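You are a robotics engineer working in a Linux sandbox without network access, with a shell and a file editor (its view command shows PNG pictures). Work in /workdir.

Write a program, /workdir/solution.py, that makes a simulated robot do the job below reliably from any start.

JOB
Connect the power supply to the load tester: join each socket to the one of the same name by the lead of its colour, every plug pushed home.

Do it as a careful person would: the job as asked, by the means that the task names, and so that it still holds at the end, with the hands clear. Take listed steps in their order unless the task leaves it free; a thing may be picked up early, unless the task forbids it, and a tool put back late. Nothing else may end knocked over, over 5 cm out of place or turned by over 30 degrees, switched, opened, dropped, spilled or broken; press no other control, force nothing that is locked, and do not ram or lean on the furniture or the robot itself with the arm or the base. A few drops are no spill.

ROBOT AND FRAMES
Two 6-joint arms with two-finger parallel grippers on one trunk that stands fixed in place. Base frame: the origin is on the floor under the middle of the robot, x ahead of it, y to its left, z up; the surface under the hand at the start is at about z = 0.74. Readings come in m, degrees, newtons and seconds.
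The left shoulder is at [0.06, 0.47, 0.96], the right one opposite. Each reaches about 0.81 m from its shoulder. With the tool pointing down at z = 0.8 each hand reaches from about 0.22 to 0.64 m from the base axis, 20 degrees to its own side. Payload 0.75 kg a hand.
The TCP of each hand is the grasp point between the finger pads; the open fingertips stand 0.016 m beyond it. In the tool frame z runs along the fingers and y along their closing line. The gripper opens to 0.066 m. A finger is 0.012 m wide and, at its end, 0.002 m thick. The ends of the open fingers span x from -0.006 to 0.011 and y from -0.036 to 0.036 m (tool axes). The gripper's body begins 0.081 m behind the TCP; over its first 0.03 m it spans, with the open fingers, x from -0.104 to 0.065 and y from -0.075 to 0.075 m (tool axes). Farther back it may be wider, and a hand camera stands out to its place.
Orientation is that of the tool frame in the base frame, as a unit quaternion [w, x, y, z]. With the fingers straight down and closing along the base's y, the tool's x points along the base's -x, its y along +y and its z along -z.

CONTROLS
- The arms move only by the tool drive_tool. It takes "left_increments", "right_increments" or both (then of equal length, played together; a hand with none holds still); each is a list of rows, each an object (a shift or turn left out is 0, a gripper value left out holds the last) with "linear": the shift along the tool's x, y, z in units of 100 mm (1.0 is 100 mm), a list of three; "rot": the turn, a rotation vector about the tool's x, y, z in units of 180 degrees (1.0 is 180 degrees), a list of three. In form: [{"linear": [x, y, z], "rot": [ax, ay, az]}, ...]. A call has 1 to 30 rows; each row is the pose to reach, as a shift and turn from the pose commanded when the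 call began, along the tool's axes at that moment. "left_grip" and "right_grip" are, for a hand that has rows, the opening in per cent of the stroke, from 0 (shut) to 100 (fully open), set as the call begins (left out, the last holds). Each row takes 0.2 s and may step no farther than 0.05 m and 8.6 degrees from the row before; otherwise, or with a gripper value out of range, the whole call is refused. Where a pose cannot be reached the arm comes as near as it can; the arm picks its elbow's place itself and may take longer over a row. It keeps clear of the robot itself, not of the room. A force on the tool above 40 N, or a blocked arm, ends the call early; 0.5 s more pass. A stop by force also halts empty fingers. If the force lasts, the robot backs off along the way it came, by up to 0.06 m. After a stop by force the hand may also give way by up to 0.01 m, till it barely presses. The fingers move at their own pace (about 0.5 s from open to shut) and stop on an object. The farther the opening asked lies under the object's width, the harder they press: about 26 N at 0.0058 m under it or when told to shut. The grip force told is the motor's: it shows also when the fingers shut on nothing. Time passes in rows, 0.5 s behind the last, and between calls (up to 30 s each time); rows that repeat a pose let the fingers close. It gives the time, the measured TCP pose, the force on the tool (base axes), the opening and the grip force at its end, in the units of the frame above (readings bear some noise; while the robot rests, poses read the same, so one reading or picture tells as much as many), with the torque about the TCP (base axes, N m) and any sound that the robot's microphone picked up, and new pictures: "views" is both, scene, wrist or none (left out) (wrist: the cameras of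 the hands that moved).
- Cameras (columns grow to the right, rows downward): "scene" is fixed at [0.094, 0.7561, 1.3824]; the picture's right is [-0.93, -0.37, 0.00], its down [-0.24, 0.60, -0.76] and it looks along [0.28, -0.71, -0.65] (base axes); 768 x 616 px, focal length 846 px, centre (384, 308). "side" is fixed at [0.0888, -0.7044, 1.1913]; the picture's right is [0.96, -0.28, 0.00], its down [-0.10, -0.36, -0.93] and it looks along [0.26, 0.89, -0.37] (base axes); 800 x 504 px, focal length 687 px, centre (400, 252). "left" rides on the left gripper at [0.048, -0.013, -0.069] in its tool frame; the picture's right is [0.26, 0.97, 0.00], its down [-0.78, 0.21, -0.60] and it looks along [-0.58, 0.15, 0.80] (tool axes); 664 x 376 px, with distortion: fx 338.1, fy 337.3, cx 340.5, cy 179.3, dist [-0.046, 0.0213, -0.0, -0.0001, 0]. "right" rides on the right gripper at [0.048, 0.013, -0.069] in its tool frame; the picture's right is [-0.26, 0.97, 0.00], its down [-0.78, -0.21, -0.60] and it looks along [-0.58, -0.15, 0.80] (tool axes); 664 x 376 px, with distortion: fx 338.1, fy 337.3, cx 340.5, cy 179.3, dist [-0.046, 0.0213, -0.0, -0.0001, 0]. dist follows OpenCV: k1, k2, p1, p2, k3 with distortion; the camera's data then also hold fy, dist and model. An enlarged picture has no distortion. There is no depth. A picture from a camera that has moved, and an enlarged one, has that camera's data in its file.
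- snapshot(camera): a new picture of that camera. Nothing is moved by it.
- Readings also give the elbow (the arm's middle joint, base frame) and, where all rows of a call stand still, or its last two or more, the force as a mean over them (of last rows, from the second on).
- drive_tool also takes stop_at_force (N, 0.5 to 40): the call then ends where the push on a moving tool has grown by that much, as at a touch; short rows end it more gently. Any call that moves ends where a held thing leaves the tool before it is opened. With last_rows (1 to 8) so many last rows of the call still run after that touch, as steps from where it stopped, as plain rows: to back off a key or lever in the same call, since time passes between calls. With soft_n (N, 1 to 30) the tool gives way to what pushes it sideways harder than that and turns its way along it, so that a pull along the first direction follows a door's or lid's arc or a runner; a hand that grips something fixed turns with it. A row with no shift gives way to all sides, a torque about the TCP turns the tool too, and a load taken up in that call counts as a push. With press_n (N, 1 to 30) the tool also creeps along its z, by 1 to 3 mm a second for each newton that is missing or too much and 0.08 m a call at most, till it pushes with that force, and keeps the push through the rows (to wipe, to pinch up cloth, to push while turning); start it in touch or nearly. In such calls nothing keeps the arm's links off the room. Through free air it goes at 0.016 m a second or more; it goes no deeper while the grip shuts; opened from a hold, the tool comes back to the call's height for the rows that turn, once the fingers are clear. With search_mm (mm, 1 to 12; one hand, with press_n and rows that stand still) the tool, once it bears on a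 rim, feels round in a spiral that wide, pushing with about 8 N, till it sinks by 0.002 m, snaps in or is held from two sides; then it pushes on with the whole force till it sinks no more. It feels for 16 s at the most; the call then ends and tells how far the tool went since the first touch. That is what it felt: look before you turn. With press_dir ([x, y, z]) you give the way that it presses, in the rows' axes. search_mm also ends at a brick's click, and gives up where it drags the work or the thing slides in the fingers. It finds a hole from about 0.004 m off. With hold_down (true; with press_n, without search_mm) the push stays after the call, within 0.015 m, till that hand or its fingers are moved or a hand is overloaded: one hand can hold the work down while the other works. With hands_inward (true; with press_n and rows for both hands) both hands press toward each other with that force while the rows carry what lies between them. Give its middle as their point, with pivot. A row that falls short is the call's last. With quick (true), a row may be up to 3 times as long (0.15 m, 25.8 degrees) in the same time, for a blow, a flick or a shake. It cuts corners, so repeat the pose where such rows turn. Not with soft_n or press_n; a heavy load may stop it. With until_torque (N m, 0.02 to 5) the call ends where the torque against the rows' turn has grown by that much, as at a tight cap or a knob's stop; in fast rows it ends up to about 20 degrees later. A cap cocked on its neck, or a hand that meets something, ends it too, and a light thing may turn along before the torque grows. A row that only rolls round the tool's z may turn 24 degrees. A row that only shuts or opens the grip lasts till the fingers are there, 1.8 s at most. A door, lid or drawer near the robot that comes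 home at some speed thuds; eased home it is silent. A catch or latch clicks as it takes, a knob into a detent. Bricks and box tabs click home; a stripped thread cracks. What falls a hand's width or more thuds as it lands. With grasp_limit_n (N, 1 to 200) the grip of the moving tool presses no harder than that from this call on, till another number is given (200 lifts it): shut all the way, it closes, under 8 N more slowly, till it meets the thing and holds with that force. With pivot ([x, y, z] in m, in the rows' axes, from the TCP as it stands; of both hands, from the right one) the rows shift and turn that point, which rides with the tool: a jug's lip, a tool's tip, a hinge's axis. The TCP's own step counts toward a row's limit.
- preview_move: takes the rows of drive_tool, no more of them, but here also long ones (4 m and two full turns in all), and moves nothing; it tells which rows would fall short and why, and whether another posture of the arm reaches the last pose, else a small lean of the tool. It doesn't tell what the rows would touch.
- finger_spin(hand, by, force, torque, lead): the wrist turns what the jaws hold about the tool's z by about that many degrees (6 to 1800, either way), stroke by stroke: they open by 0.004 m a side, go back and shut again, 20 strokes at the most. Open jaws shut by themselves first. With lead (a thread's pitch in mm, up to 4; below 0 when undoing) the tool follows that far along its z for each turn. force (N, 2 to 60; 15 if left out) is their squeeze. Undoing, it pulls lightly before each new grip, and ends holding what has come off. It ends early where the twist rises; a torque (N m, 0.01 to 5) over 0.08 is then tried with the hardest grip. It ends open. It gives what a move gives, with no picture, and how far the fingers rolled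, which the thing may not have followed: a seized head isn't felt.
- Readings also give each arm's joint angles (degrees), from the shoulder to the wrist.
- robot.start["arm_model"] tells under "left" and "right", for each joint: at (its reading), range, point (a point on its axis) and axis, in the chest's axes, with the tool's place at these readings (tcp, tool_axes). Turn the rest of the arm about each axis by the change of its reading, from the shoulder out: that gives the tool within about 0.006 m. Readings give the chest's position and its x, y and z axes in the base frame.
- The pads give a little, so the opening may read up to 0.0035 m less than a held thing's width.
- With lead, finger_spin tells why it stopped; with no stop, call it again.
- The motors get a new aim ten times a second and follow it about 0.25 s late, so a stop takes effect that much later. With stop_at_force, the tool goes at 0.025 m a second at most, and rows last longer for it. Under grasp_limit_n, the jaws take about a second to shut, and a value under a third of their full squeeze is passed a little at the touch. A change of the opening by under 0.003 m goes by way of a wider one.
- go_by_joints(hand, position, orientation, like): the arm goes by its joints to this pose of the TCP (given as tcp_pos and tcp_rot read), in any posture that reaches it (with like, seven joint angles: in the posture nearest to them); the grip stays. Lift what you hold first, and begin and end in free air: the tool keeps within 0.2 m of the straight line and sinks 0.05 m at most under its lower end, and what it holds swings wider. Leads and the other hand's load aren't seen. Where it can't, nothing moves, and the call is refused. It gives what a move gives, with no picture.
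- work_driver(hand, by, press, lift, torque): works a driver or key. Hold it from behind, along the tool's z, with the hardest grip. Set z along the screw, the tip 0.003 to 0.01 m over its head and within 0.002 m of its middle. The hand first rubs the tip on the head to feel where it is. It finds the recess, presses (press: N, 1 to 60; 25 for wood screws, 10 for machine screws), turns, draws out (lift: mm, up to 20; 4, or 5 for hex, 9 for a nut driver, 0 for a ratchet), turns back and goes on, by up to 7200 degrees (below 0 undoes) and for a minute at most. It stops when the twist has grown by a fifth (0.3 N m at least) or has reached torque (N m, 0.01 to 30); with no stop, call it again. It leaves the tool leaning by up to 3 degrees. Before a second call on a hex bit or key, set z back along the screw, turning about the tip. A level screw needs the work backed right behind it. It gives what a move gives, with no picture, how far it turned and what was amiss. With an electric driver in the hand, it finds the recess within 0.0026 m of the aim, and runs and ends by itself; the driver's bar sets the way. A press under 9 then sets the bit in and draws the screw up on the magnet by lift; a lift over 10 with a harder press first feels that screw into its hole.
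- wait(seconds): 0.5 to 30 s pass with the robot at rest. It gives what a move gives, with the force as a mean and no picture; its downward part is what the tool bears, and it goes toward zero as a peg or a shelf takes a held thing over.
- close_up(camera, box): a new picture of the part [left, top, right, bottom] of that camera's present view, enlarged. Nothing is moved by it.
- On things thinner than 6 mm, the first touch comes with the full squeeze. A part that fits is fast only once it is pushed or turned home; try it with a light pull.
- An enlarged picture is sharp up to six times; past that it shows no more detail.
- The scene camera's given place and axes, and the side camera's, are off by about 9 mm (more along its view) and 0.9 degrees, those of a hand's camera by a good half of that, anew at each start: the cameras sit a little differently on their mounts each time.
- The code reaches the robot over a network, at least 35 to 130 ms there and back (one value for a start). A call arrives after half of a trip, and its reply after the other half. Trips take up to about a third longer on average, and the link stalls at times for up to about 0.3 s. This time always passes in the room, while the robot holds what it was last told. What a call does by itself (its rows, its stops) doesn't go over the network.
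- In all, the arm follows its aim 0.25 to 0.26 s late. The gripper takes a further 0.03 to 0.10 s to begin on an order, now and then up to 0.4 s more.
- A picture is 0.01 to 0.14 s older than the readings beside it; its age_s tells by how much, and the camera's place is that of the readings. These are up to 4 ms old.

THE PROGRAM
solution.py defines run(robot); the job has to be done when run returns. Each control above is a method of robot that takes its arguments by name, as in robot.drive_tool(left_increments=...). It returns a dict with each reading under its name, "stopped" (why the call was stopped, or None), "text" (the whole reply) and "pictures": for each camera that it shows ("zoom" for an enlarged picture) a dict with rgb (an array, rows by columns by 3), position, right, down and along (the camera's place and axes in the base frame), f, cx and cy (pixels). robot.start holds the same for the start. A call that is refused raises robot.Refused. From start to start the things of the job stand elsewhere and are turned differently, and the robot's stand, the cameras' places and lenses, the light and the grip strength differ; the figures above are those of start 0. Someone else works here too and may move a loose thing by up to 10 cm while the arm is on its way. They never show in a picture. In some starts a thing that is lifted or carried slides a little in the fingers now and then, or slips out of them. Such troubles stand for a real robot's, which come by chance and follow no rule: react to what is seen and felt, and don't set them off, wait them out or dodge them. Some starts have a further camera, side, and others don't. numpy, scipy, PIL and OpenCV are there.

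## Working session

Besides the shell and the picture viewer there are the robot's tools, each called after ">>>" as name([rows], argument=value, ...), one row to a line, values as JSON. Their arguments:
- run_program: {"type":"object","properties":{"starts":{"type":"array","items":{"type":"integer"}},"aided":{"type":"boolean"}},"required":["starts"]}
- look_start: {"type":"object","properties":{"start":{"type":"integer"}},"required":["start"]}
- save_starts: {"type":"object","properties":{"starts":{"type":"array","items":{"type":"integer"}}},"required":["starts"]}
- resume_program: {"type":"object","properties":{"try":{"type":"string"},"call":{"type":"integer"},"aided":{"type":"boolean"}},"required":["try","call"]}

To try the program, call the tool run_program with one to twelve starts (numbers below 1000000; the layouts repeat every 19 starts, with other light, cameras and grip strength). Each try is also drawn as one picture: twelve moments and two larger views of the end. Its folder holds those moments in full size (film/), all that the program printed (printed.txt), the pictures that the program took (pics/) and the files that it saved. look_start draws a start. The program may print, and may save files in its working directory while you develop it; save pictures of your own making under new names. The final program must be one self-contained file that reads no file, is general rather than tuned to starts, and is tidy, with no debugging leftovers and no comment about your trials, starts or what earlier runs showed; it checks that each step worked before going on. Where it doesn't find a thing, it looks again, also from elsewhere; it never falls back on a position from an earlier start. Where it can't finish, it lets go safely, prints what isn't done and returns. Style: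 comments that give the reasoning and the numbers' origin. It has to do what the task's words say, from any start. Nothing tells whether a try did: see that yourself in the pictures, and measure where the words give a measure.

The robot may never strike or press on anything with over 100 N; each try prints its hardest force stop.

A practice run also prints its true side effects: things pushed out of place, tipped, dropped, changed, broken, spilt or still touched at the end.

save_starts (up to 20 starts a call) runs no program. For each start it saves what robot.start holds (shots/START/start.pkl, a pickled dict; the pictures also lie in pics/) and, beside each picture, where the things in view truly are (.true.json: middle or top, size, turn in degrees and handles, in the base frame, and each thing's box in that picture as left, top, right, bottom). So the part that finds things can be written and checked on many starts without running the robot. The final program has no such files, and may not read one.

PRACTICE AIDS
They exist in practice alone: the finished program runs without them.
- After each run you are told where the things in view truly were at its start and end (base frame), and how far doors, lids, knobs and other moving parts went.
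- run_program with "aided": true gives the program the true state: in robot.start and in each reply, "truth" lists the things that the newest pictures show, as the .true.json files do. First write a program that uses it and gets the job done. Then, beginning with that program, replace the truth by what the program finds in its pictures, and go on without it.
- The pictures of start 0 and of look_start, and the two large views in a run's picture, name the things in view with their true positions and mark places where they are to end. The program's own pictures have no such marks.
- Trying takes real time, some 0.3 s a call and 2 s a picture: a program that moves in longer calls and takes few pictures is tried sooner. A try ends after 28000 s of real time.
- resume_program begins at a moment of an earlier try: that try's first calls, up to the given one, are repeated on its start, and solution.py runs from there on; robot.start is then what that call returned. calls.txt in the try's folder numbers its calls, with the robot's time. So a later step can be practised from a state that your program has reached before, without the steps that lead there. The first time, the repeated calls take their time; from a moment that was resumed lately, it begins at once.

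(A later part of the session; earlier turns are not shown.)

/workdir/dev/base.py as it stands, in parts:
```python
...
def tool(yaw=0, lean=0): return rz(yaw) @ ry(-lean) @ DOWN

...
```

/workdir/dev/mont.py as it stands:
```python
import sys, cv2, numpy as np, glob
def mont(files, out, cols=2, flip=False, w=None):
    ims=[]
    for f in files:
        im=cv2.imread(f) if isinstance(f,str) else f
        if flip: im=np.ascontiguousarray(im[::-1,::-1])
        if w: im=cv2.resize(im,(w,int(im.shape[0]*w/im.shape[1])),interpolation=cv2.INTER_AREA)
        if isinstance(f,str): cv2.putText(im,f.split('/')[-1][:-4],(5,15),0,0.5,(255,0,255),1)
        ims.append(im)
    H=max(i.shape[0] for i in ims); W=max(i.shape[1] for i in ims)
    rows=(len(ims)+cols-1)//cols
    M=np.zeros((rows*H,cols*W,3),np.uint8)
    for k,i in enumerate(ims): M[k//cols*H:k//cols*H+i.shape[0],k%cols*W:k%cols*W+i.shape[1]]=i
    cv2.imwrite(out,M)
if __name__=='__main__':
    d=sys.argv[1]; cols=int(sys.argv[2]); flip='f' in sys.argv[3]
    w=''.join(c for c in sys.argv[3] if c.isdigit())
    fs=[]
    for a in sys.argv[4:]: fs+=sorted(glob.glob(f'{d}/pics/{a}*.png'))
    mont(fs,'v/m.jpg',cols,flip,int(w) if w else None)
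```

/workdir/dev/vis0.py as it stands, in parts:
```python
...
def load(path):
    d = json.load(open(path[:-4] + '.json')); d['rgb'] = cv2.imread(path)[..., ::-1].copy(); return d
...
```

View /workdir/v/m.jpg

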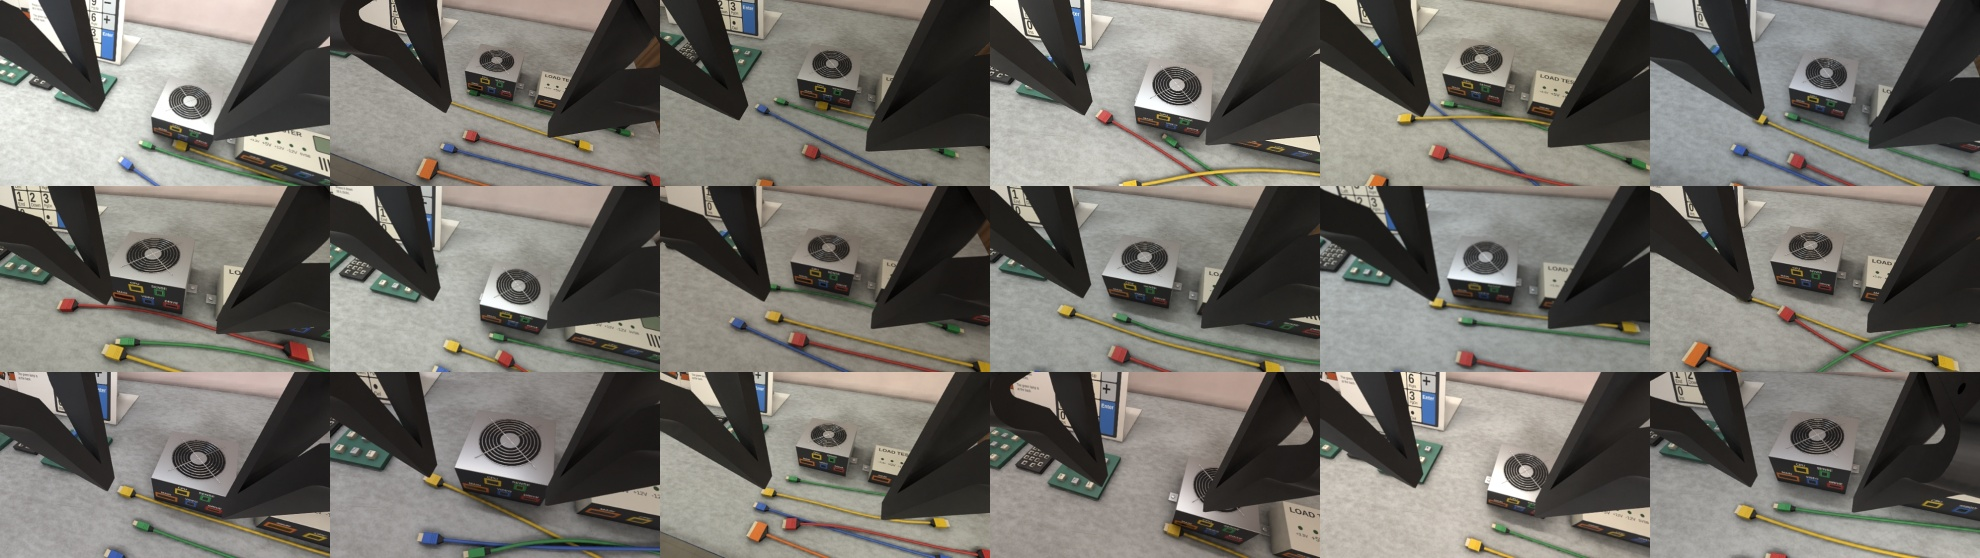

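```bash
cd /workdir; cat > dev/p1.py <<'EOF'
import itertools

import cv2
import numpy as np
from scipy import ndimage
from scipy.optimize import least_squares
from scipy.spatial import ConvexHull, cKDTree
from scipy.spatial.transform import Rotation

MM = 0.001
DEG = np.pi / 180
HANDS = ('left', 'right')
UP = np.array([0.0, 0.0, 1.0])


# ---------------------------------------------------------------- poses
# A pose is a 4 x 4 matrix. A step is six numbers, a shift and a rotation
# vector, in the pose's own axes.

def pose(position=(0, 0, 0), rotation=np.eye(3)):
    T = np.eye(4)
    T[:3, :3], T[:3, 3] = rotation, position
    return T


def turn(vector):
    return cv2.Rodrigues(np.asarray(vector, float))[0]


def turned(yaw=0.0, pitch=0.0, roll=0.0):
    return turn((0, 0, yaw)) @ turn((0, pitch, 0)) @ turn((roll, 0, 0))


def inverse(T):
    return pose(-T[:3, :3].T @ T[:3, 3], T[:3, :3].T)


def stepped(T, step):
    return T @ pose(step[:3], turn(step[3:]))


def step_to(A, B):
    D = inverse(A) @ B
    return np.r_[D[:3, 3], Rotation.from_matrix(D[:3, :3]).as_rotvec()]


def between(A, B, share):
    return stepped(A, share * step_to(A, B))


def shifted(T, shift):
    return pose(shift) @ T


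def place(T, points):
    return np.asarray(points) @ T[:3, :3].T + T[:3, 3]


def heading(T):
    return np.arctan2(T[1, 0], T[0, 0])


def wrap(angle):
    return (angle + np.pi) % (2 * np.pi) - np.pi


def norm(v):
    return np.linalg.norm(v, axis=-1)


def unit(v):
    return v / np.maximum(norm(v), 1e-12)[..., None]


def tool_axes(lean):
    """Fingers closing along y and pointing down, leaning their tips towards +x."""
    return turned(pitch=-lean) @ np.diag([-1.0, 1.0, -1.0])


class Chain:
    """One arm's kinematics, from the model that the robot gives at the start."""

    def __init__(self, model, chest):
        real = [k for k, axis in enumerate(model['axis']) if np.any(axis)]
        self.real = real
        self.limits = np.array(model['range'])[real] * DEG
        self.axes = unit(np.array(model['axis'], float)[real])
        self.points = np.array(model['point'])[real] + chest
        axes = Rotation.from_matrix(np.array(model['tool_axes']).T).as_matrix()
        self.tool = pose(np.array(model['tcp']) + chest, axes)
        # Turn every joint back to its zero, where the arm stands upright.
        frames = self.links(-np.array(model['at'])[real] * DEG)
        self.axes = np.einsum('kij,kj->ki', frames[:, :3, :3], self.axes)
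        self.points = np.array([place(F, p) for F, p in zip(frames, self.points)])
        self.tool = frames[-1] @ self.tool
        self.shoulder, elbow, wrist = self.points[[1, 2, 4]]
        self.upper, self.fore = norm(elbow - self.shoulder), norm(wrist - elbow)
        self.crank = np.arctan2(*(elbow - self.shoulder)[[0, 2]])
        self.wrist = place(inverse(self.tool), wrist)

    def links(self, q):
        frames, T = [], np.eye(4)
        for axis, point, angle in zip(self.axes, self.points, q):
            R = turn(axis * angle)
            T = T @ pose(point - R @ point, R)
            frames.append(T)
        return np.array(frames)

    def forward(self, q):
        return self.links(q)[-1] @ self.tool

    def joints(self, T):
        """The elbow-up joint angles for a tool pose, or None if it is too far."""
        w = place(T, self.wrist) - self.shoulder
        out, far = np.hypot(w[0], w[1]), norm(w)
        cosine = (self.upper ** 2 + far ** 2 - self.fore ** 2) / (2 * self.upper * far)
        if abs(cosine) > 1:
            return None
        upper = np.arctan2(out, w[2]) - np.arccos(cosine)
        fore = np.arctan2(out - self.upper * np.sin(upper), w[2] - self.upper * np.cos(upper))
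        swing = np.arctan2(w[1], w[0])
        M = turned(swing, fore).T @ T[:3, :3] @ self.tool[:3, :3].T
        spin = np.sign(self.axes[:, 2])
        return np.array([swing * spin[0], upper - self.crank, fore - upper + self.crank,
                         np.arctan2(M[1, 2], M[0, 2]) * spin[3], np.arccos(np.clip(M[2, 2], -1, 1)),
                         np.arctan2(M[2, 1], -M[2, 0]) * spin[5]])

    def margin(self, T):
        """How far the nearest joint stays from its end, or from a straight wrist."""
        q = self.joints(T)
        if q is None:
            return -1.0
        return min((q - self.limits[:, 0]).min(), (self.limits[:, 1] - q).min(), q[4] - 5 * DEG)
EOF
cat > dev/p2.py <<'EOF'


# ---------------------------------------------------------------- the things
# Sizes in mm, measured in close-up pictures of the parts.

COLOURS = ('orange', 'blue', 'red', 'yellow', 'green')
# Hue and how far it may stray, in degrees. Overexposed yellow drifts to 60.
HUES = {'red': (1, 11), 'orange': (24, 9), 'yellow': (49, 14), 'green': (132, 20), 'blue': (220, 16)}
# A box's frame: on the table under the middle of its panel, x into the box.
SOCKETS = {
    'supply': {'orange': (37.3, 21.3), 'blue': (-15.4, 21.3), 'red': (-62.0, 21.3),
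               'yellow': (4.9, 57.5), 'green': (-39.7, 57.5)},
    'tester': {'orange': (90.5, 21.3), 'yellow': (33.9, 21.3), 'blue': (-14.7, 21.3),
               'green': (-61.2, 21.3), 'red': (-111.8, 21.3)}}
WIDTH = {'orange': 42.4, 'blue': 17.2, 'red': 25.6, 'yellow': 21.4, 'green': 13.0}
FRAME_HEIGHT = {c: 16.7 if c == 'red' else 20.4 for c in COLOURS}
FRAME_RIM = 6.6


def socket_at(box, colour):
    return np.array([0.0, *SOCKETS[box][colour]]) * MM


class Edges:
    """Points along a thing's edges, each with the edge's direction, the way out of
    the thing, and the colour that lies on the inner side."""

    def __init__(self, segments, pitch):
        rows = []
        for k, (a, b, out, colour) in enumerate(segments):
            a, b = np.array(a, float), np.array(b, float)
            count = max(2, int(round(norm(b - a) / pitch)))
            for share in (np.arange(count) + 0.5) / count:
                rows.append(np.r_[(a + share * (b - a)) * MM, unit(b - a), out, colour, k])
        rows = np.array(rows)
        self.points, self.along, self.out = rows[:, :3], rows[:, 3:6], rows[:, 6:9]
        self.colour, self.segment = rows[:, 9].astype(int), rows[:, 10].astype(int)


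def panel_edges(box):
    """The outer edges of the sockets' coloured frames, short of their round corners."""
    segments = []
    for k, colour in enumerate(COLOURS):
        y, z = SOCKETS[box][colour]
        w, h = (WIDTH[colour] + FRAME_RIM) / 2, FRAME_HEIGHT[colour] / 2
        for s in (-1, 1):
            segments.append(((0, y - w + 2, z + s * h), (0, y + w - 2, z + s * h), (0, 0, s), k))
            segments.append(((0, y + s * w, z - h + 2), (0, y + s * w, z + h - 2), (0, s, 0), k))
    return Edges(segments, 1.5)


# ---------------------------------------------------------------- pictures

def colour_scores(rgb):
    """For each pixel and each of COLOURS, 0 to 1: how surely it has that colour."""
    hsv = cv2.cvtColor(np.float32(rgb) / 255, cv2.COLOR_RGB2HSV)
    vivid = np.clip((hsv[..., 1] - 0.24) / 0.16, 0, 1) * np.clip((hsv[..., 1] * hsv[..., 2] - 0.04) / 0.04, 0, 1)
    scores = []
    for colour in COLOURS:
        hue, spread = HUES[colour]
        off = np.abs((hsv[..., 0] - hue + 180) % 360 - 180)
        scores.append(vivid * np.clip((spread - off) / 4 + 0.5, 0, 1))
    return np.stack(scores, -1)


def sample(image, uv):
    uv = np.float32(uv)
    return cv2.remap(image, uv[..., 0], uv[..., 1], cv2.INTER_LINEAR, borderMode=cv2.BORDER_REPLICATE)


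class View:
    """A picture with its camera's lens."""

    def __init__(self, picture):
        self.rgb = np.float32(picture['rgb'])
        self.size = np.array(self.rgb.shape[1::-1])
        self.f = np.array([picture['f'], picture.get('fy', picture['f'])])
        # The centre is given from the picture's corner; pixels are counted by their middles.
        self.centre = np.array([picture['cx'], picture['cy']]) - 0.5
        self.k1, self.k2 = picture.get('dist', (0, 0))[:2]
        axes = np.array([picture['right'], picture['down'], picture['along']]).T
        self.read = pose(picture['position'], Rotation.from_matrix(axes).as_matrix())
        self.scores = colour_scores(self.rgb)

    def project(self, X):
        xy = X[..., :2] / np.maximum(X[..., 2:], 1e-3)
        r2 = np.minimum((xy ** 2).sum(-1, keepdims=True), 3.0)
        return xy * (1 + self.k1 * r2 + self.k2 * r2 ** 2) * self.f + self.centre

    def rays(self, uv):
        bent = (np.asarray(uv, float) - self.centre) / self.f
        xy = bent
        for _ in range(4):
            r2 = (xy ** 2).sum(-1, keepdims=True)
            xy = bent / (1 + self.k1 * r2 + self.k2 * r2 ** 2)
        return unit(np.concatenate([xy, np.ones_like(xy[..., :1])], -1))

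    def inside(self, uv, border=0):
        return ((uv >= border) & (uv <= self.size - 1 - border)).all(-1)


def find_edges(view, uv, normal, colour, reach, depth):
    """Look along each normal, up to `reach` pixels, for the place where its colour ends.
    The colour is to fill `depth` pixels before it. Gives the offsets and their worth."""
    side = int(np.clip(depth, 2, 5))
    steps = np.arange(-reach - side, reach + side + 1)
    scores = colour_scores(sample(view.rgb, uv[:, None] + steps[:, None] * normal[:, None]))
    total = np.cumsum(scores[np.arange(len(uv)), :, colour], 1)
    total = np.pad(total, ((0, 0), (1, 0)))
    fall = (2 * total[:, side:-side] - total[:, :-2 * side] - total[:, 2 * side:]) / side
    places = np.arange(fall.shape[1]) - reach - 0.5
    best = np.argmax(fall - 0.3 * (places / (reach + 1)) ** 2, 1)
    offset, worth = places[best], fall[np.arange(len(uv)), best]
    # Finer: where the pixels are half way between the colours on the two sides.
    half = min(side + 0.5, 3.0)
    steps = np.linspace(-half, half, 13)
    for _ in range(2):
        line = sample(view.rgb, uv[:, None] + (offset[:, None] + steps)[..., None] * normal[:, None])
        line = line - 0.7 * line.mean(-1, keepdims=True)
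        inner, outer = line[:, :2].mean(1), line[:, -2:].mean(1)
        change = inner - outer
        share = np.einsum('nkc,nc->nk', line - outer[:, None], change) / ((change ** 2).sum(1)[:, None] + 1)
        share = np.clip(share, -0.2, 1.2)
        offset = offset + np.clip((share.mean(1) - 0.5) * 2 * half * 13 / 12, -1.5, 1.5)
    return offset, np.clip((worth - 0.25) / 0.3, 0, 1) * np.clip(norm(change) / 12, 0, 1)


def image_normals(view, T, edges, chosen):
    points = edges.points[chosen]
    uv = view.project(place(T, points))
    along = unit(view.project(place(T, points + edges.along[chosen] * 1e-4)) - uv)
    normal = along[:, ::-1] * (1, -1)
    out = view.project(place(T, points + edges.out[chosen] * 1e-4)) - uv
    return uv, normal * np.where((normal * out).sum(1) < 0, -1, 1)[:, None]


class Fit:
    """A thing's pose in a camera's axes, what the picture alone tells of it (the
    information matrix of a step), and how many of its edge points were found."""

    def __init__(self, T, information, found, expected):
        self.T, self.information, self.found, self.expected = T, information, found, expected
        self.share = found / max(expected, 1)


def fit_edges(view, edges, T, prior, spread, visible, reaches=(4, 2, 1, 0.5), depth=2.5):
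    """Move the pose T till its edges lie on the picture's. `prior` is the pose believed
    beforehand and `spread` the covariance of a step from it. `visible` tells which edge
    points a pose shows. The search narrows through `reaches`; these and `depth` are in mm."""
    stiffness = np.linalg.inv(spread)
    information, found, expected = np.zeros((6, 6)), 0, 0
    for reach in reaches:
        scale = view.f[0] * MM / norm(place(T, edges.points.mean(0)))
        chosen = np.flatnonzero(visible(T) & view.inside(view.project(place(T, edges.points)), 4))
        if len(chosen) < 6:
            return Fit(T, np.zeros((6, 6)), 0, len(chosen))
        pixels = max(2, int(round(reach * scale)))
        uv, normal = image_normals(view, T, edges, chosen)
        offset, worth = find_edges(view, uv, normal, edges.colour[chosen], pixels, depth * scale)
        target, points = uv + offset[:, None] * normal, edges.points[chosen]
        # The points of one edge share its error, so together they count as two or three.
        crowd = np.maximum(np.bincount(edges.segment[chosen])[edges.segment[chosen]] / 2.5, 1)
        noise = np.hypot(0.2, 0.04 * scale)

        def misses(pose_):
            return ((view.project(place(pose_, points)) - target) * normal).sum(1)

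        for narrowing in (0.7, 0.45, 0.3, 0.2):
            miss = misses(T)
            J = np.stack([(misses(stepped(T, d)) - miss) / 1e-5 for d in np.eye(6) * 1e-5], 1)
            band = max(pixels * narrowing, 2 * noise)
            weight = worth / (1 + (miss / band) ** 2) ** 2 / crowd / max(noise, band / 3) ** 2
            information = J.T @ (weight[:, None] * J)
            pull = J.T @ (weight * miss) + stiffness @ step_to(prior, T)
            T = stepped(T, -np.linalg.solve(information + stiffness, pull))
        hit = (worth > 0.3) & (np.abs(misses(T)) < max(0.9, 0.25 * scale))
        found, expected = int(hit.sum()), len(chosen)
    fit = Fit(T, information, found, expected)
    fit.chosen, fit.hit, fit.target, fit.normal, fit.worth = chosen, hit, target, normal, worth
    return fit


def spread_of(shift, angle):
    return np.diag(np.r_[np.ones(3) * shift * MM, np.ones(3) * angle * DEG] ** 2)


def frame_blobs(view):
    """Hollow patches of colour, as (colour, ray to the middle, angular width)."""
    blobs = []
    for k, colour in enumerate(COLOURS):
        mask = np.uint8(view.scores[..., k] > 0.4)
        for contour in cv2.findContours(mask, cv2.RETR_EXTERNAL, cv2.CHAIN_APPROX_SIMPLE)[0]:
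            hull = cv2.convexHull(contour)
            moments = cv2.moments(hull)
            if moments['m00'] < 40:
                continue
            middle = np.array([moments['m10'], moments['m01']]) / moments['m00']
            core = middle + 0.25 * (hull[:, 0] - middle)
            if sample(np.float32(mask), core[None]).mean() < 0.35:
                blobs.append((colour, view.rays(middle), max(cv2.minAreaRect(hull)[1]) / view.f[0]))
    return blobs


def find_panel(view, camera, box, table, edges, visible):
    """Find a box by its pattern of frames, knowing only that it stands on the table and
    faces the robot. Gives its Fit, or None."""
    blobs, best, R = frame_blobs(view), None, camera[:3, :3].T
    tried = set()
    for pair in itertools.combinations(blobs, 2):
        if pair[0][0] == pair[1][0]:
            continue
        across = [np.eye(3) - np.outer(ray, ray) for _, ray, _ in pair]
        shift = -np.linalg.solve(sum(across) + 1e-9 * np.eye(3),
                                 sum(A @ R @ socket_at(box, b[0]) for A, b in zip(across, pair)))
        T = pose(shift, R)
        if shift[2] < 0.03 or abs((camera @ T)[2, 3] - table) > 0.06:
            continue
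        matched = {}
        for k, (colour, ray, width) in enumerate(blobs):
            X = place(T, socket_at(box, colour))
            size = width * norm(X) / MM / (WIDTH[colour] + FRAME_RIM)
            if norm(X - ray * (X @ ray)) < 0.011 and 0.5 < size < 1.9:
                matched[colour] = k
        key = tuple(sorted(matched.values()))
        if len(matched) < 3 or key in tried:
            continue
        tried.add(key)

        def misses(step):
            X = place(stepped(T, step), [socket_at(box, blobs[k][0]) for k in key])
            return np.r_[(unit(X) - [blobs[k][1] for k in key]).ravel() / 0.004, step[3:] / (4 * DEG)]

        near = stepped(T, least_squares(misses, np.zeros(6), loss='soft_l1', x_scale=0.01).x)
        fit = fit_edges(view, edges, near, T, spread_of(40, 5), visible)
        if fit.found > 70 and (best is None or fit.found > best.found):
            best = fit
    return best
EOF
cat > dev/lib.py <<'EOF'
import glob, json, pickle, sys
for _f in sorted(glob.glob('/workdir/dev/p[0-9]*.py')):
    exec(compile(open(_f).read(), _f, 'exec'))
np.set_printoptions(precision=2, suppress=True, linewidth=200)
def loadpic(path):
    d = json.load(open(path[:-4] + '.json')); d['rgb'] = cv2.imread(path)[..., ::-1].copy(); return d
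def start(s): return pickle.load(open(f'/workdir/shots/{s}/start.pkl', 'rb'))
def readpose(r, h):
    q = r[h + '_tcp_rot']; return pose(r[h + '_tcp_pos'], Rotation.from_quat([*q[1:], q[0]]).as_matrix())
def show(step): return np.r_[step[:3] / MM, step[3:] / DEG]
from mont import mont
EOF
mv dev/panelfit.py dev/old_panelfit.py
cat > dev/t1.py <<'EOF'
from lib import *
import time
s=start(0)
for h in HANDS:
    ch=Chain(s['arm_model'][h],np.array(s['chest position'])); print(ch.axes.round(3).tolist(), ch.upper,ch.fore,ch.crank/DEG,ch.wrist)
    for r in pickle.load(open('runs/005_start10/log.pkl','rb'))[1:12:4]:
        q=np.array(r[h+'_joint angles'])[ch.real]*DEG
        print(show(step_to(ch.forward(q),readpose(r,h))), (ch.joints(readpose(r,h))-q)/DEG)
E={b:panel_edges(b) for b in SOCKETS}
for n in range(19):
    s=start(n); out=[]
    for cam in ('left','right','scene','side'):
        v=View(s['pictures'][cam])
        for b in SOCKETS:
            f=find_panel(v,v.read,b,0.74,E[b],lambda T: np.ones(len(E[b].points),bool))
            if f: out.append(f'{cam} {b[0]} {((v.read@f.T)[:3,3]*1000).round().astype(int)} {f.found}')
    print(n,out)
EOF
python3 dev/t1.py
```

```text
[[0.0, 0.0, -1.0], [0.0, 1.0, 0.0], [0.0, 1.0, 0.0], [0.0, -0.0, -1.0], [-0.0, 1.0, -0.0], [0.0, -0.0, -1.0]] 0.30588749565812606 0.30002898193164623 11.218646914667199 [-0.  -0.  -0.2]
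[-0.36 -0.07 -0.03  0.03 -0.12  0.06] [ 0.01 -0.01  0.   -0.12 -0.09  0.03]
[ 0.1   0.06  0.1  -0.04  0.01 -0.02] [ 0.01  0.03 -0.03  0.01  0.04  0.03]
[ 0.11 -0.35  0.15 -0.01  0.01  0.09] [ 0.05  0.05 -0.02 -0.    0.01 -0.03]
[[0.0, 0.0, 1.0], [-0.0, 1.0, 0.0], [-0.0, 1.0, 0.0], [-0.0, -0.0, 1.0], [-0.0, 1.0, -0.0], [0.0, 0.0, 1.0]] 0.3058651009840775 0.30003018181425606 11.212328440986523 [-0.  -0.  -0.2]
[-0.24  0.46 -0.15 -0.1  -0.    0.06] [-0.01  0.02 -0.07  0.05 -0.05  0.01]
[ 0.06 -0.42  0.3   0.07  0.01  0.03] [-0.02  0.    0.06 -0.06 -0.02  0.04]
[-0.02 -0.16  0.18 -0.05  0.05 -0.  ] [-0.04 -0.01  0.07  0.11 -0.08 -0.12]
0 ['right t [482 -25 740] 177', 'scene s [469 261 732] 242', 'scene t [469  -8 732] 209', 'side s [465 231 753] 165', 'side t [468 -22 751] 245']
1 ['left s [520 207 730] 221', 'scene s [501 214 756] 251', 'scene t [482 -27 776] 229']
2 ['left s [526 227 759] 215', 'right t [528 -67 739] 157']
3 ['scene s [479 208 740] 268', 'scene t [475 -62 746] 273']
4 ['left s [528 202 758] 219', 'scene s [518 191 759] 234']
5 ['right t [473 -66 743] 197', 'scene s [466 221 758] 269', 'scene t [456 -35 771] 232']
6 ['left s [456 102 731] 250', 'scene t [ 468 -180  748] 273']
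7 ['scene s [511 296 743] 239']
8 ['left s [512 211 734] 224']
9 ['scene s [461 188 740] 248', 'scene t [449 -60 748] 221']
10 []
11 ['left s [509 204 744] 246']
12 ['left s [515 232 740] 239', 'right t [513   7 751] 197']
13 ['left s [490 153 753] 242']
14 ['right t [530 -68 749] 252']
15 []
16 ['scene s [528 313 747] 262', 'scene t [524  46 751] 253']
17 ['side s [457 109 755] 188']
18 []
```

```bash
cd /workdir; cat > dev/t2.py <<'EOF'
from lib import *
E={b:panel_edges(b) for b in SOCKETS}
for n in (10,8):
  L=pickle.load(open(f'runs/005_start{n}/log.pkl','rb'))
  for h,b in (('left','supply'),('right','tester')):
    ch=Chain(L[0]['arm_model'][h],np.array([0,0,0.96])); M=[]
    for r in L[1:]:
        if h not in r.get('pictures',{}): continue
        v=View(r['pictures'][h])
        f=find_panel(v,v.read,b,0.74,E[b],lambda T: np.ones(len(E[b].points),bool))
        if f is None: continue
        T=readpose(r,h); M.append((T,ch.joints(T),inverse(T)@v.read,f,r['tag']))
    X0=M[0][2]; B0=M[0][0]@X0@M[0][3].T; B0=pose(B0[:3,3]*[1,1,0]+[0,0,0.74])
    def grav(q):
        F=ch.links(q); pts=[place(F[1],ch.points[2]*0.6+ch.shoulder*0.4),place(F[2],(ch.points[2]+ch.points[4])/2),place(F[4],ch.points[4]+[0,0,0.08])]
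        m=[0.8,0.7,0.9]; out=[]
        for j,first in ((1,0),(2,1),(3,2),(4,2)):
            o=place(F[j],ch.points[j]); a=F[j][:3,:3]@ch.axes[j]
            out.append(sum(m[i]*np.cross(pts[i]-o,[0,0,-9.8])@a for i in range(first,3)))
        return np.r_[0,out,0]
    G=[grav(m[1]) for m in M]
    for name,use in (('mount',(0,0,0)),('mount+joints',(1,0,0)),('m+j+flex',(1,1,0)),('m+j+flex+scale',(1,1,1))):
        def res(x,raw=False):
            B=pose(B0[:3,3]+x[:3],turned(x[3])); out=[]
            for (T,q,X,f,tag),g in zip(M,G):
                Tt=ch.forward(q+use[0]*x[10:16]+use[1]*x[16:22]*g)@inverse(ch.forward(q))@T
                P=inverse(stepped(Tt@X0,x[4:10]))@B
                Fm=f.T.copy(); Fm[:3,3]*=1+use[2]*x[22]
                d=step_to(Fm,P)
                if raw: out.append(show(d)); continue
                C=np.linalg.inv(f.information+np.eye(6)*1e-3)+spread_of(0.2,0.1)
                out.append(np.linalg.cholesky(np.linalg.inv(C)).T@d)
            if raw: return np.array(out)
            ms=(0.006,0.6*DEG) if use[0] else (0.02,5*DEG)
            return np.r_[np.concatenate(out),x[2]/0.003,x[4:7]/ms[0],x[7:10]/ms[1],x[10:16]/(3*DEG),x[16:22]/(1*DEG),x[22]/0.05]
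        s=least_squares(res,np.zeros(23),x_scale=0.01,loss='soft_l1')
        x=s.x; r=res(x,True)
        print(n,h,name,len(M),'cost',round(s.cost),'rms',np.sqrt((r**2).mean(0)))
        if use[0]: print('     box',(B0[:3,3]+x[:3])*1000,round(x[3]/DEG,2),'mount',show(x[4:10]),'q',x[10:16]/DEG,'flex',x[16:22]/DEG,'sc',round(x[22],4))
    print(r[-5:])
EOF
python3 dev/t2.py
```

```text
10 left mount 16 cost 377 rms [1.74 3.7  1.45 0.82 0.73 0.44]
10 left mount+joints 16 cost 40 rms [0.22 0.19 0.34 0.12 0.33 0.11]
     box [459.59 199.45 746.02] -0.72 mount [ 5.83 -2.18 -2.27  0.04  0.12  0.18] q [ 0.   -0.51  0.36  1.42  2.21 -5.32] flex [0. 0. 0. 0. 0. 0.] sc 0.0
10 left m+j+flex 16 cost 39 rms [0.24 0.17 0.32 0.11 0.32 0.11]
     box [459.8  199.45 746.59] -0.64 mount [ 5.52 -2.15 -2.07  0.08  0.18  0.23] q [-0.   -0.7   0.65  1.42  2.23 -5.26] flex [-0.    0.01 -0.08 -0.07  0.05  0.  ] sc 0.0
10 left m+j+flex+scale 16 cost 39 rms [0.23 0.17 0.31 0.11 0.32 0.11]
     box [459.89 199.28 746.68] -0.63 mount [ 5.47 -2.05 -2.36  0.09  0.19  0.24] q [ 0.   -0.69  0.63  1.43  2.24 -5.26] flex [ 0.    0.01 -0.09 -0.13  0.06  0.  ] sc 0.0012
[[ 0.07 -0.03 -0.03  0.11  0.06  0.1 ]
 [ 0.05 -0.11  0.22  0.05 -0.03 -0.04]
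 [ 0.    0.11  0.16  0.06  0.01 -0.04]
 [-0.12  0.08 -0.25  0.09  0.1   0.09]
 [ 0.09 -0.05  0.16  0.06  0.    0.13]]
10 right mount 17 cost 410 rms [1.7  2.47 1.64 0.56 1.15 0.6 ]
10 right mount+joints 17 cost 87 rms [0.5  0.28 0.44 0.22 1.47 0.15]
     box [463.89 -60.13 750.89] 0.65 mount [ 4.6   2.34 -3.3  -0.45  0.03  0.09] q [ 0.   -0.43 -0.23  1.86  1.25  3.05] flex [0. 0. 0. 0. 0. 0.] sc 0.0
10 right m+j+flex 17 cost 86 rms [0.48 0.27 0.44 0.21 1.46 0.15]
     box [464.   -60.4  750.57] 0.64 mount [ 4.52  2.11 -2.75 -0.44  0.02  0.08] q [-0.   -0.59  0.11  1.84  1.21  3.07] flex [ 0.    0.01 -0.07  0.14 -0.01  0.  ] sc 0.0
10 right m+j+flex+scale 17 cost 76 rms [0.47 0.23 0.25 0.22 1.43 0.15]
     box [464.69 -60.92 749.19] 0.77 mount [ 4.17  1.42  0.62 -0.42  0.04  0.1 ] q [-0.   -0.62  0.22  1.75  1.01  3.01] flex [-0.    0.01 -0.04  0.38  0.05  0.  ] sc -0.0103
[[ 0.17 -0.11 -0.18 -0.07 -0.08 -0.06]
 [ 0.09  0.36  0.06  0.07  0.09  0.03]
 [-0.05  0.04  0.26 -0.02  0.21 -0.02]
 [ 0.19 -0.09 -0.02  0.01  0.22 -0.05]
 [-0.17  0.36 -0.09  0.01  0.16  0.07]]
8 left mount 17 cost 314 rms [1.72 2.23 0.76 0.77 0.8  0.51]
8 left mount+joints 17 cost 84 rms [0.73 0.6  0.53 0.23 0.43 0.23]
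     box [526.2  206.55 747.94] 0.12 mount [-0.21 -1.12 -9.59 -0.47 -0.53 -0.41] q [-0.   -0.31 -0.02 -1.26 -1.19  0.84] flex [0. 0. 0. 0. 0. 0.] sc 0.0
8 left m+j+flex 17 cost 79 rms [0.73 0.52 0.45 0.23 0.44 0.23]
     box [527.34 206.1  749.12] 0.23 mount [-0.9  -0.85 -9.04 -0.38 -0.33 -0.27] q [-0.   -0.45  0.44 -1.13 -1.16  0.83] flex [ 0.    0.01 -0.18 -0.56  0.28  0.  ] sc 0.0
8 left m+j+flex+scale 17 cost 79 rms [0.73 0.52 0.45 0.24 0.44 0.23]
     box [527.39 206.   749.17] 0.24 mount [-0.96 -0.77 -9.31 -0.38 -0.32 -0.26] q [-0.   -0.45  0.43 -1.12 -1.15  0.83] flex [ 0.    0.01 -0.19 -0.58  0.28  0.  ] sc 0.001
[[ 0.48  0.88  0.29  0.38 -0.12  0.36]
 [-0.02  0.22 -0.02  0.11 -0.04  0.15]
 [ 0.35  0.42 -0.29  0.23  0.02  0.27]
 [-0.08  0.01 -0.08  0.18 -0.05  0.08]
 [ 0.24  0.23 -0.5   0.09  0.05  0.27]]
8 right mount 17 cost 971 rms [5.24 3.19 4.12 0.45 2.14 0.8 ]
8 right mount+joints 17 cost 74 rms [0.56 0.37 0.38 0.18 0.86 0.26]
     box [528.94 -73.98 751.  ] -0.54 mount [ 6.41  4.26 -1.46  0.36  0.49  0.14] q [ 0.   -0.07 -0.55 -2.49 -0.1  -2.53] flex [0. 0. 0. 0. 0. 0.] sc 0.0
8 right m+j+flex 17 cost 70 rms [0.59 0.34 0.35 0.14 0.82 0.22]
     box [529.38 -73.62 747.65] -0.54 mount [ 6.14  2.41 -0.17  0.24  0.53  0.16] q [ 0.    0.16 -0.37 -2.49 -0.21 -2.5 ] flex [-0.   -0.01 -0.06  0.38  0.44  0.  ] sc 0.0
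8 right m+j+flex+scale 17 cost 68 rms [0.6  0.32 0.35 0.14 0.83 0.22]
     box [529.34 -73.37 748.3 ] -0.52 mount [6.18 2.38 1.15 0.25 0.52 0.15] q [-0.    0.15 -0.46 -2.47 -0.2  -2.54] flex [ 0.   -0.01 -0.03  0.38  0.39  0.  ] sc -0.0061
[[-0.26 -0.13  0.09 -0.06 -0.14 -0.1 ]
 [-0.12 -0.09  0.09 -0.03 -0.35 -0.14]
 [-0.45 -0.18  0.92 -0.14 -0.37 -0.34]
 [-0.27 -0.47  0.62 -0.15 -0.35 -0.33]
 [-0.85 -0.23 -0.05 -0.12 -0.13 -0.28]]
```

```bash
cd /workdir; cat > dev/t3.py <<'EOF'
from lib import *
E={b:panel_edges(b) for b in SOCKETS}
def rect(path,b,mode,zt=0):
    v=View(loadpic(path)); f=find_panel(v,v.read,b,0.745,E[b],lambda T: np.ones(len(E[b].points),bool))
    s=3; Y=np.arange(150,-170,-1/s)
    if mode=='front':
        Z=np.arange(95,-20,-1/s); X=np.stack([np.zeros((len(Z),len(Y))),*np.meshgrid(Y,Z)],-1); V=Z
    else:
        V=np.arange(150,-15,-1/s); yy,xx=np.meshgrid(Y,V); X=np.stack([xx,yy,np.full_like(xx,zt)],-1)
    im=np.uint8(sample(v.rgb,v.project(place(f.T,X*MM)))[...,::-1]).copy()
    for y in range(-160,150,20):
        u=int((150-y)*s); cv2.line(im,(u,0),(u,8),(0,0,255)); cv2.putText(im,str(y),(u-10,20),0,0.35,(0,0,255))
    for z in range(-10,int(V[0]),10):
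        u=int((V[0]-z)*s); cv2.line(im,(0,u),(8,u),(0,0,255)); cv2.putText(im,str(z),(10,u+4),0,0.35,(0,0,255))
    return im
mont([rect('runs/002_start0/pics/001_left.png','supply','front'),rect('runs/003_start5/pics/002_right.png','tester','front'),
      rect('runs/005_start10/pics/002_left.png','supply','top',78),rect('runs/005_start10/pics/006_right.png','tester','top',47)],'v/m.jpg',2)
EOF
python3 dev/t3.py
```

```text
Traceback (most recent call last):
  File "/workdir/dev/t3.py", line 17, in <module>
    rect('runs/005_start10/pics/002_left.png','supply','top',78),rect('runs/005_start10/pics/006_right.png','tester','top',47)],'v/m.jpg',2)
    ~~~~^^^^^^^^^^^^^^^^^^^^^^^^^^^^^^^^^^^^^^^^^^^^^^^^^^^^^^^^
  File "/workdir/dev/t3.py", line 10, in rect
    im=np.uint8(sample(v.rgb,v.project(place(f.T,X*MM)))[...,::-1]).copy()
                                             ^^^
AttributeError: 'NoneType' object has no attribute 'T'
```

View /workdir/v/m.jpg

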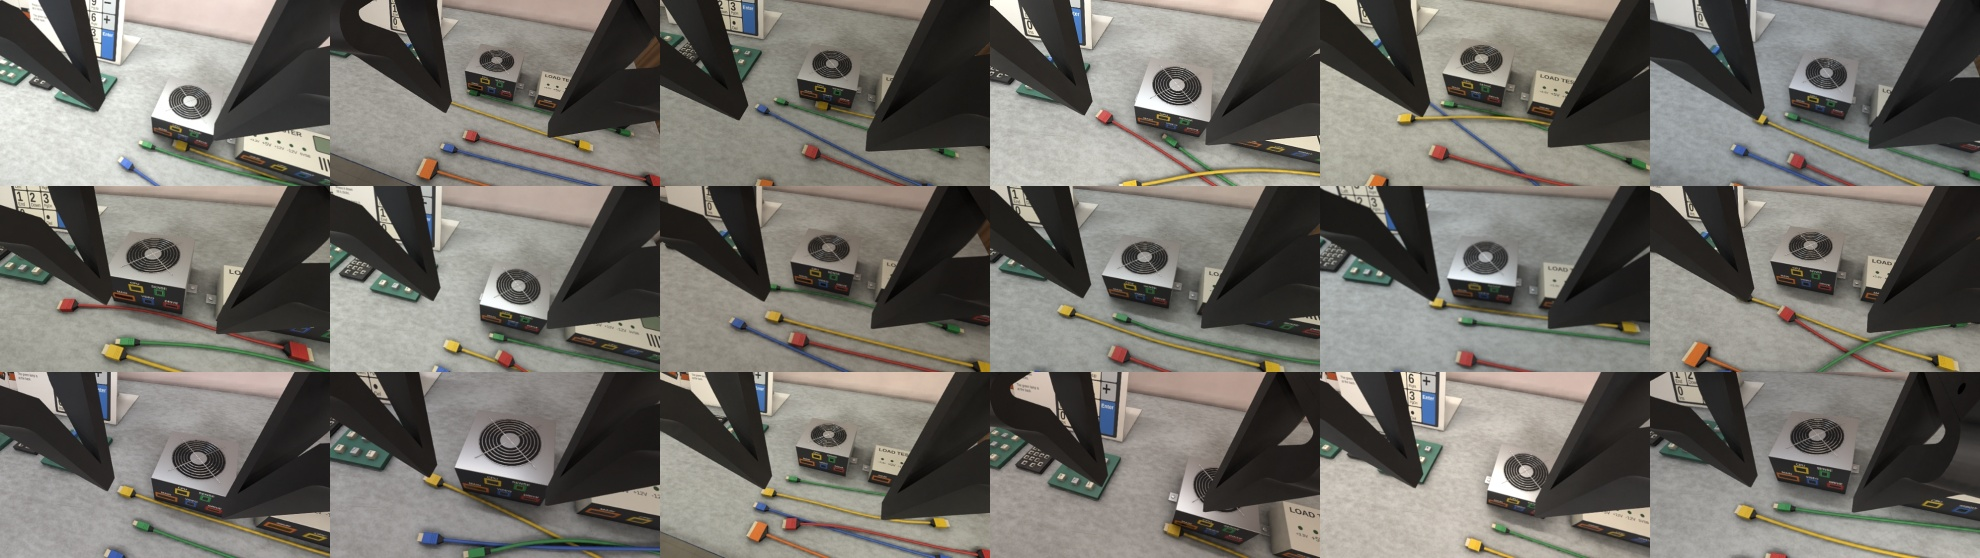

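```bash
cd /workdir; ls; ls dev; wc -l dev/*.py; cat dev/p1.py
```

```text
dev
pics
runs
shots
solution.py
start0
v
base.py
e1.py
e2.py
e3.py
e4.py
lib.py
mont.py
old_panelfit.py
p1.py
p2.py
t1.py
t2.py
t3.py
vis0.py
   42 dev/base.py
   24 dev/e1.py
   42 dev/e2.py
   30 dev/e3.py
   32 dev/e4.py
   11 dev/lib.py
   20 dev/mont.py
   56 dev/old_panelfit.py
  133 dev/p1.py
  237 dev/p2.py
   17 dev/t1.py
   40 dev/t2.py
   17 dev/t3.py
   41 dev/vis0.py
  742 total
import itertools

import cv2
import numpy as np
from scipy import ndimage
from scipy.optimize import least_squares
from scipy.spatial import ConvexHull, cKDTree
from scipy.spatial.transform import Rotation

MM = 0.001
DEG = np.pi / 180
HANDS = ('left', 'right')
UP = np.array([0.0, 0.0, 1.0])


# ---------------------------------------------------------------- poses
# A pose is a 4 x 4 matrix. A step is six numbers, a shift and a rotation
# vector, in the pose's own axes.

def pose(position=(0, 0, 0), rotation=np.eye(3)):
    T = np.eye(4)
    T[:3, :3], T[:3, 3] = rotation, position
    return T


def turn(vector):
    return cv2.Rodrigues(np.asarray(vector, float))[0]


def turned(yaw=0.0, pitch=0.0, roll=0.0):
    return turn((0, 0, yaw)) @ turn((0, pitch, 0)) @ turn((roll, 0, 0))


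def inverse(T):
    return pose(-T[:3, :3].T @ T[:3, 3], T[:3, :3].T)


def stepped(T, step):
    return T @ pose(step[:3], turn(step[3:]))


def step_to(A, B):
    D = inverse(A) @ B
    return np.r_[D[:3, 3], Rotation.from_matrix(D[:3, :3]).as_rotvec()]


def between(A, B, share):
    return stepped(A, share * step_to(A, B))


def shifted(T, shift):
    return pose(shift) @ T


def place(T, points):
    return np.asarray(points) @ T[:3, :3].T + T[:3, 3]


def heading(T):
    return np.arctan2(T[1, 0], T[0, 0])


def wrap(angle):
    return (angle + np.pi) % (2 * np.pi) - np.pi


def norm(v):
    return np.linalg.norm(v, axis=-1)


def unit(v):
    return v / np.maximum(norm(v), 1e-12)[..., None]


def tool_axes(lean):
    """Fingers closing along y and pointing down, leaning their tips towards +x."""
    return turned(pitch=-lean) @ np.diag([-1.0, 1.0, -1.0])


class Chain:
    """One arm's kinematics, from the model that the robot gives at the start."""

    def __init__(self, model, chest):
        real = [k for k, axis in enumerate(model['axis']) if np.any(axis)]
        self.real = real
        self.limits = np.array(model['range'])[real] * DEG
        self.axes = unit(np.array(model['axis'], float)[real])
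        self.points = np.array(model['point'])[real] + chest
        axes = Rotation.from_matrix(np.array(model['tool_axes']).T).as_matrix()
        self.tool = pose(np.array(model['tcp']) + chest, axes)
        # Turn every joint back to its zero, where the arm stands upright.
        frames = self.links(-np.array(model['at'])[real] * DEG)
        self.axes = np.einsum('kij,kj->ki', frames[:, :3, :3], self.axes)
        self.points = np.array([place(F, p) for F, p in zip(frames, self.points)])
        self.tool = frames[-1] @ self.tool
        self.shoulder, elbow, wrist = self.points[[1, 2, 4]]
        self.upper, self.fore = norm(elbow - self.shoulder), norm(wrist - elbow)
        self.crank = np.arctan2(*(elbow - self.shoulder)[[0, 2]])
        self.wrist = place(inverse(self.tool), wrist)

    def links(self, q):
        frames, T = [], np.eye(4)
        for axis, point, angle in zip(self.axes, self.points, q):
            R = turn(axis * angle)
            T = T @ pose(point - R @ point, R)
            frames.append(T)
        return np.array(frames)

    def forward(self, q):
        return self.links(q)[-1] @ self.tool

    def joints(self, T):
        """The elbow-up joint angles for a tool pose, or None if it is too far."""
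        w = place(T, self.wrist) - self.shoulder
        out, far = np.hypot(w[0], w[1]), norm(w)
        cosine = (self.upper ** 2 + far ** 2 - self.fore ** 2) / (2 * self.upper * far)
        if abs(cosine) > 1:
            return None
        upper = np.arctan2(out, w[2]) - np.arccos(cosine)
        fore = np.arctan2(out - self.upper * np.sin(upper), w[2] - self.upper * np.cos(upper))
        swing = np.arctan2(w[1], w[0])
        M = turned(swing, fore).T @ T[:3, :3] @ self.tool[:3, :3].T
        spin = np.sign(self.axes[:, 2])
        return np.array([swing * spin[0], upper - self.crank, fore - upper + self.crank,
                         np.arctan2(M[1, 2], M[0, 2]) * spin[3], np.arccos(np.clip(M[2, 2], -1, 1)),
                         np.arctan2(M[2, 1], -M[2, 0]) * spin[5]])

    def margin(self, T):
        """How far the nearest joint stays from its end, or from a straight wrist."""
        q = self.joints(T)
        if q is None:
            return -1.0
        return min((q - self.limits[:, 0]).min(), (self.limits[:, 1] - q).min(), q[4] - 5 * DEG)
```

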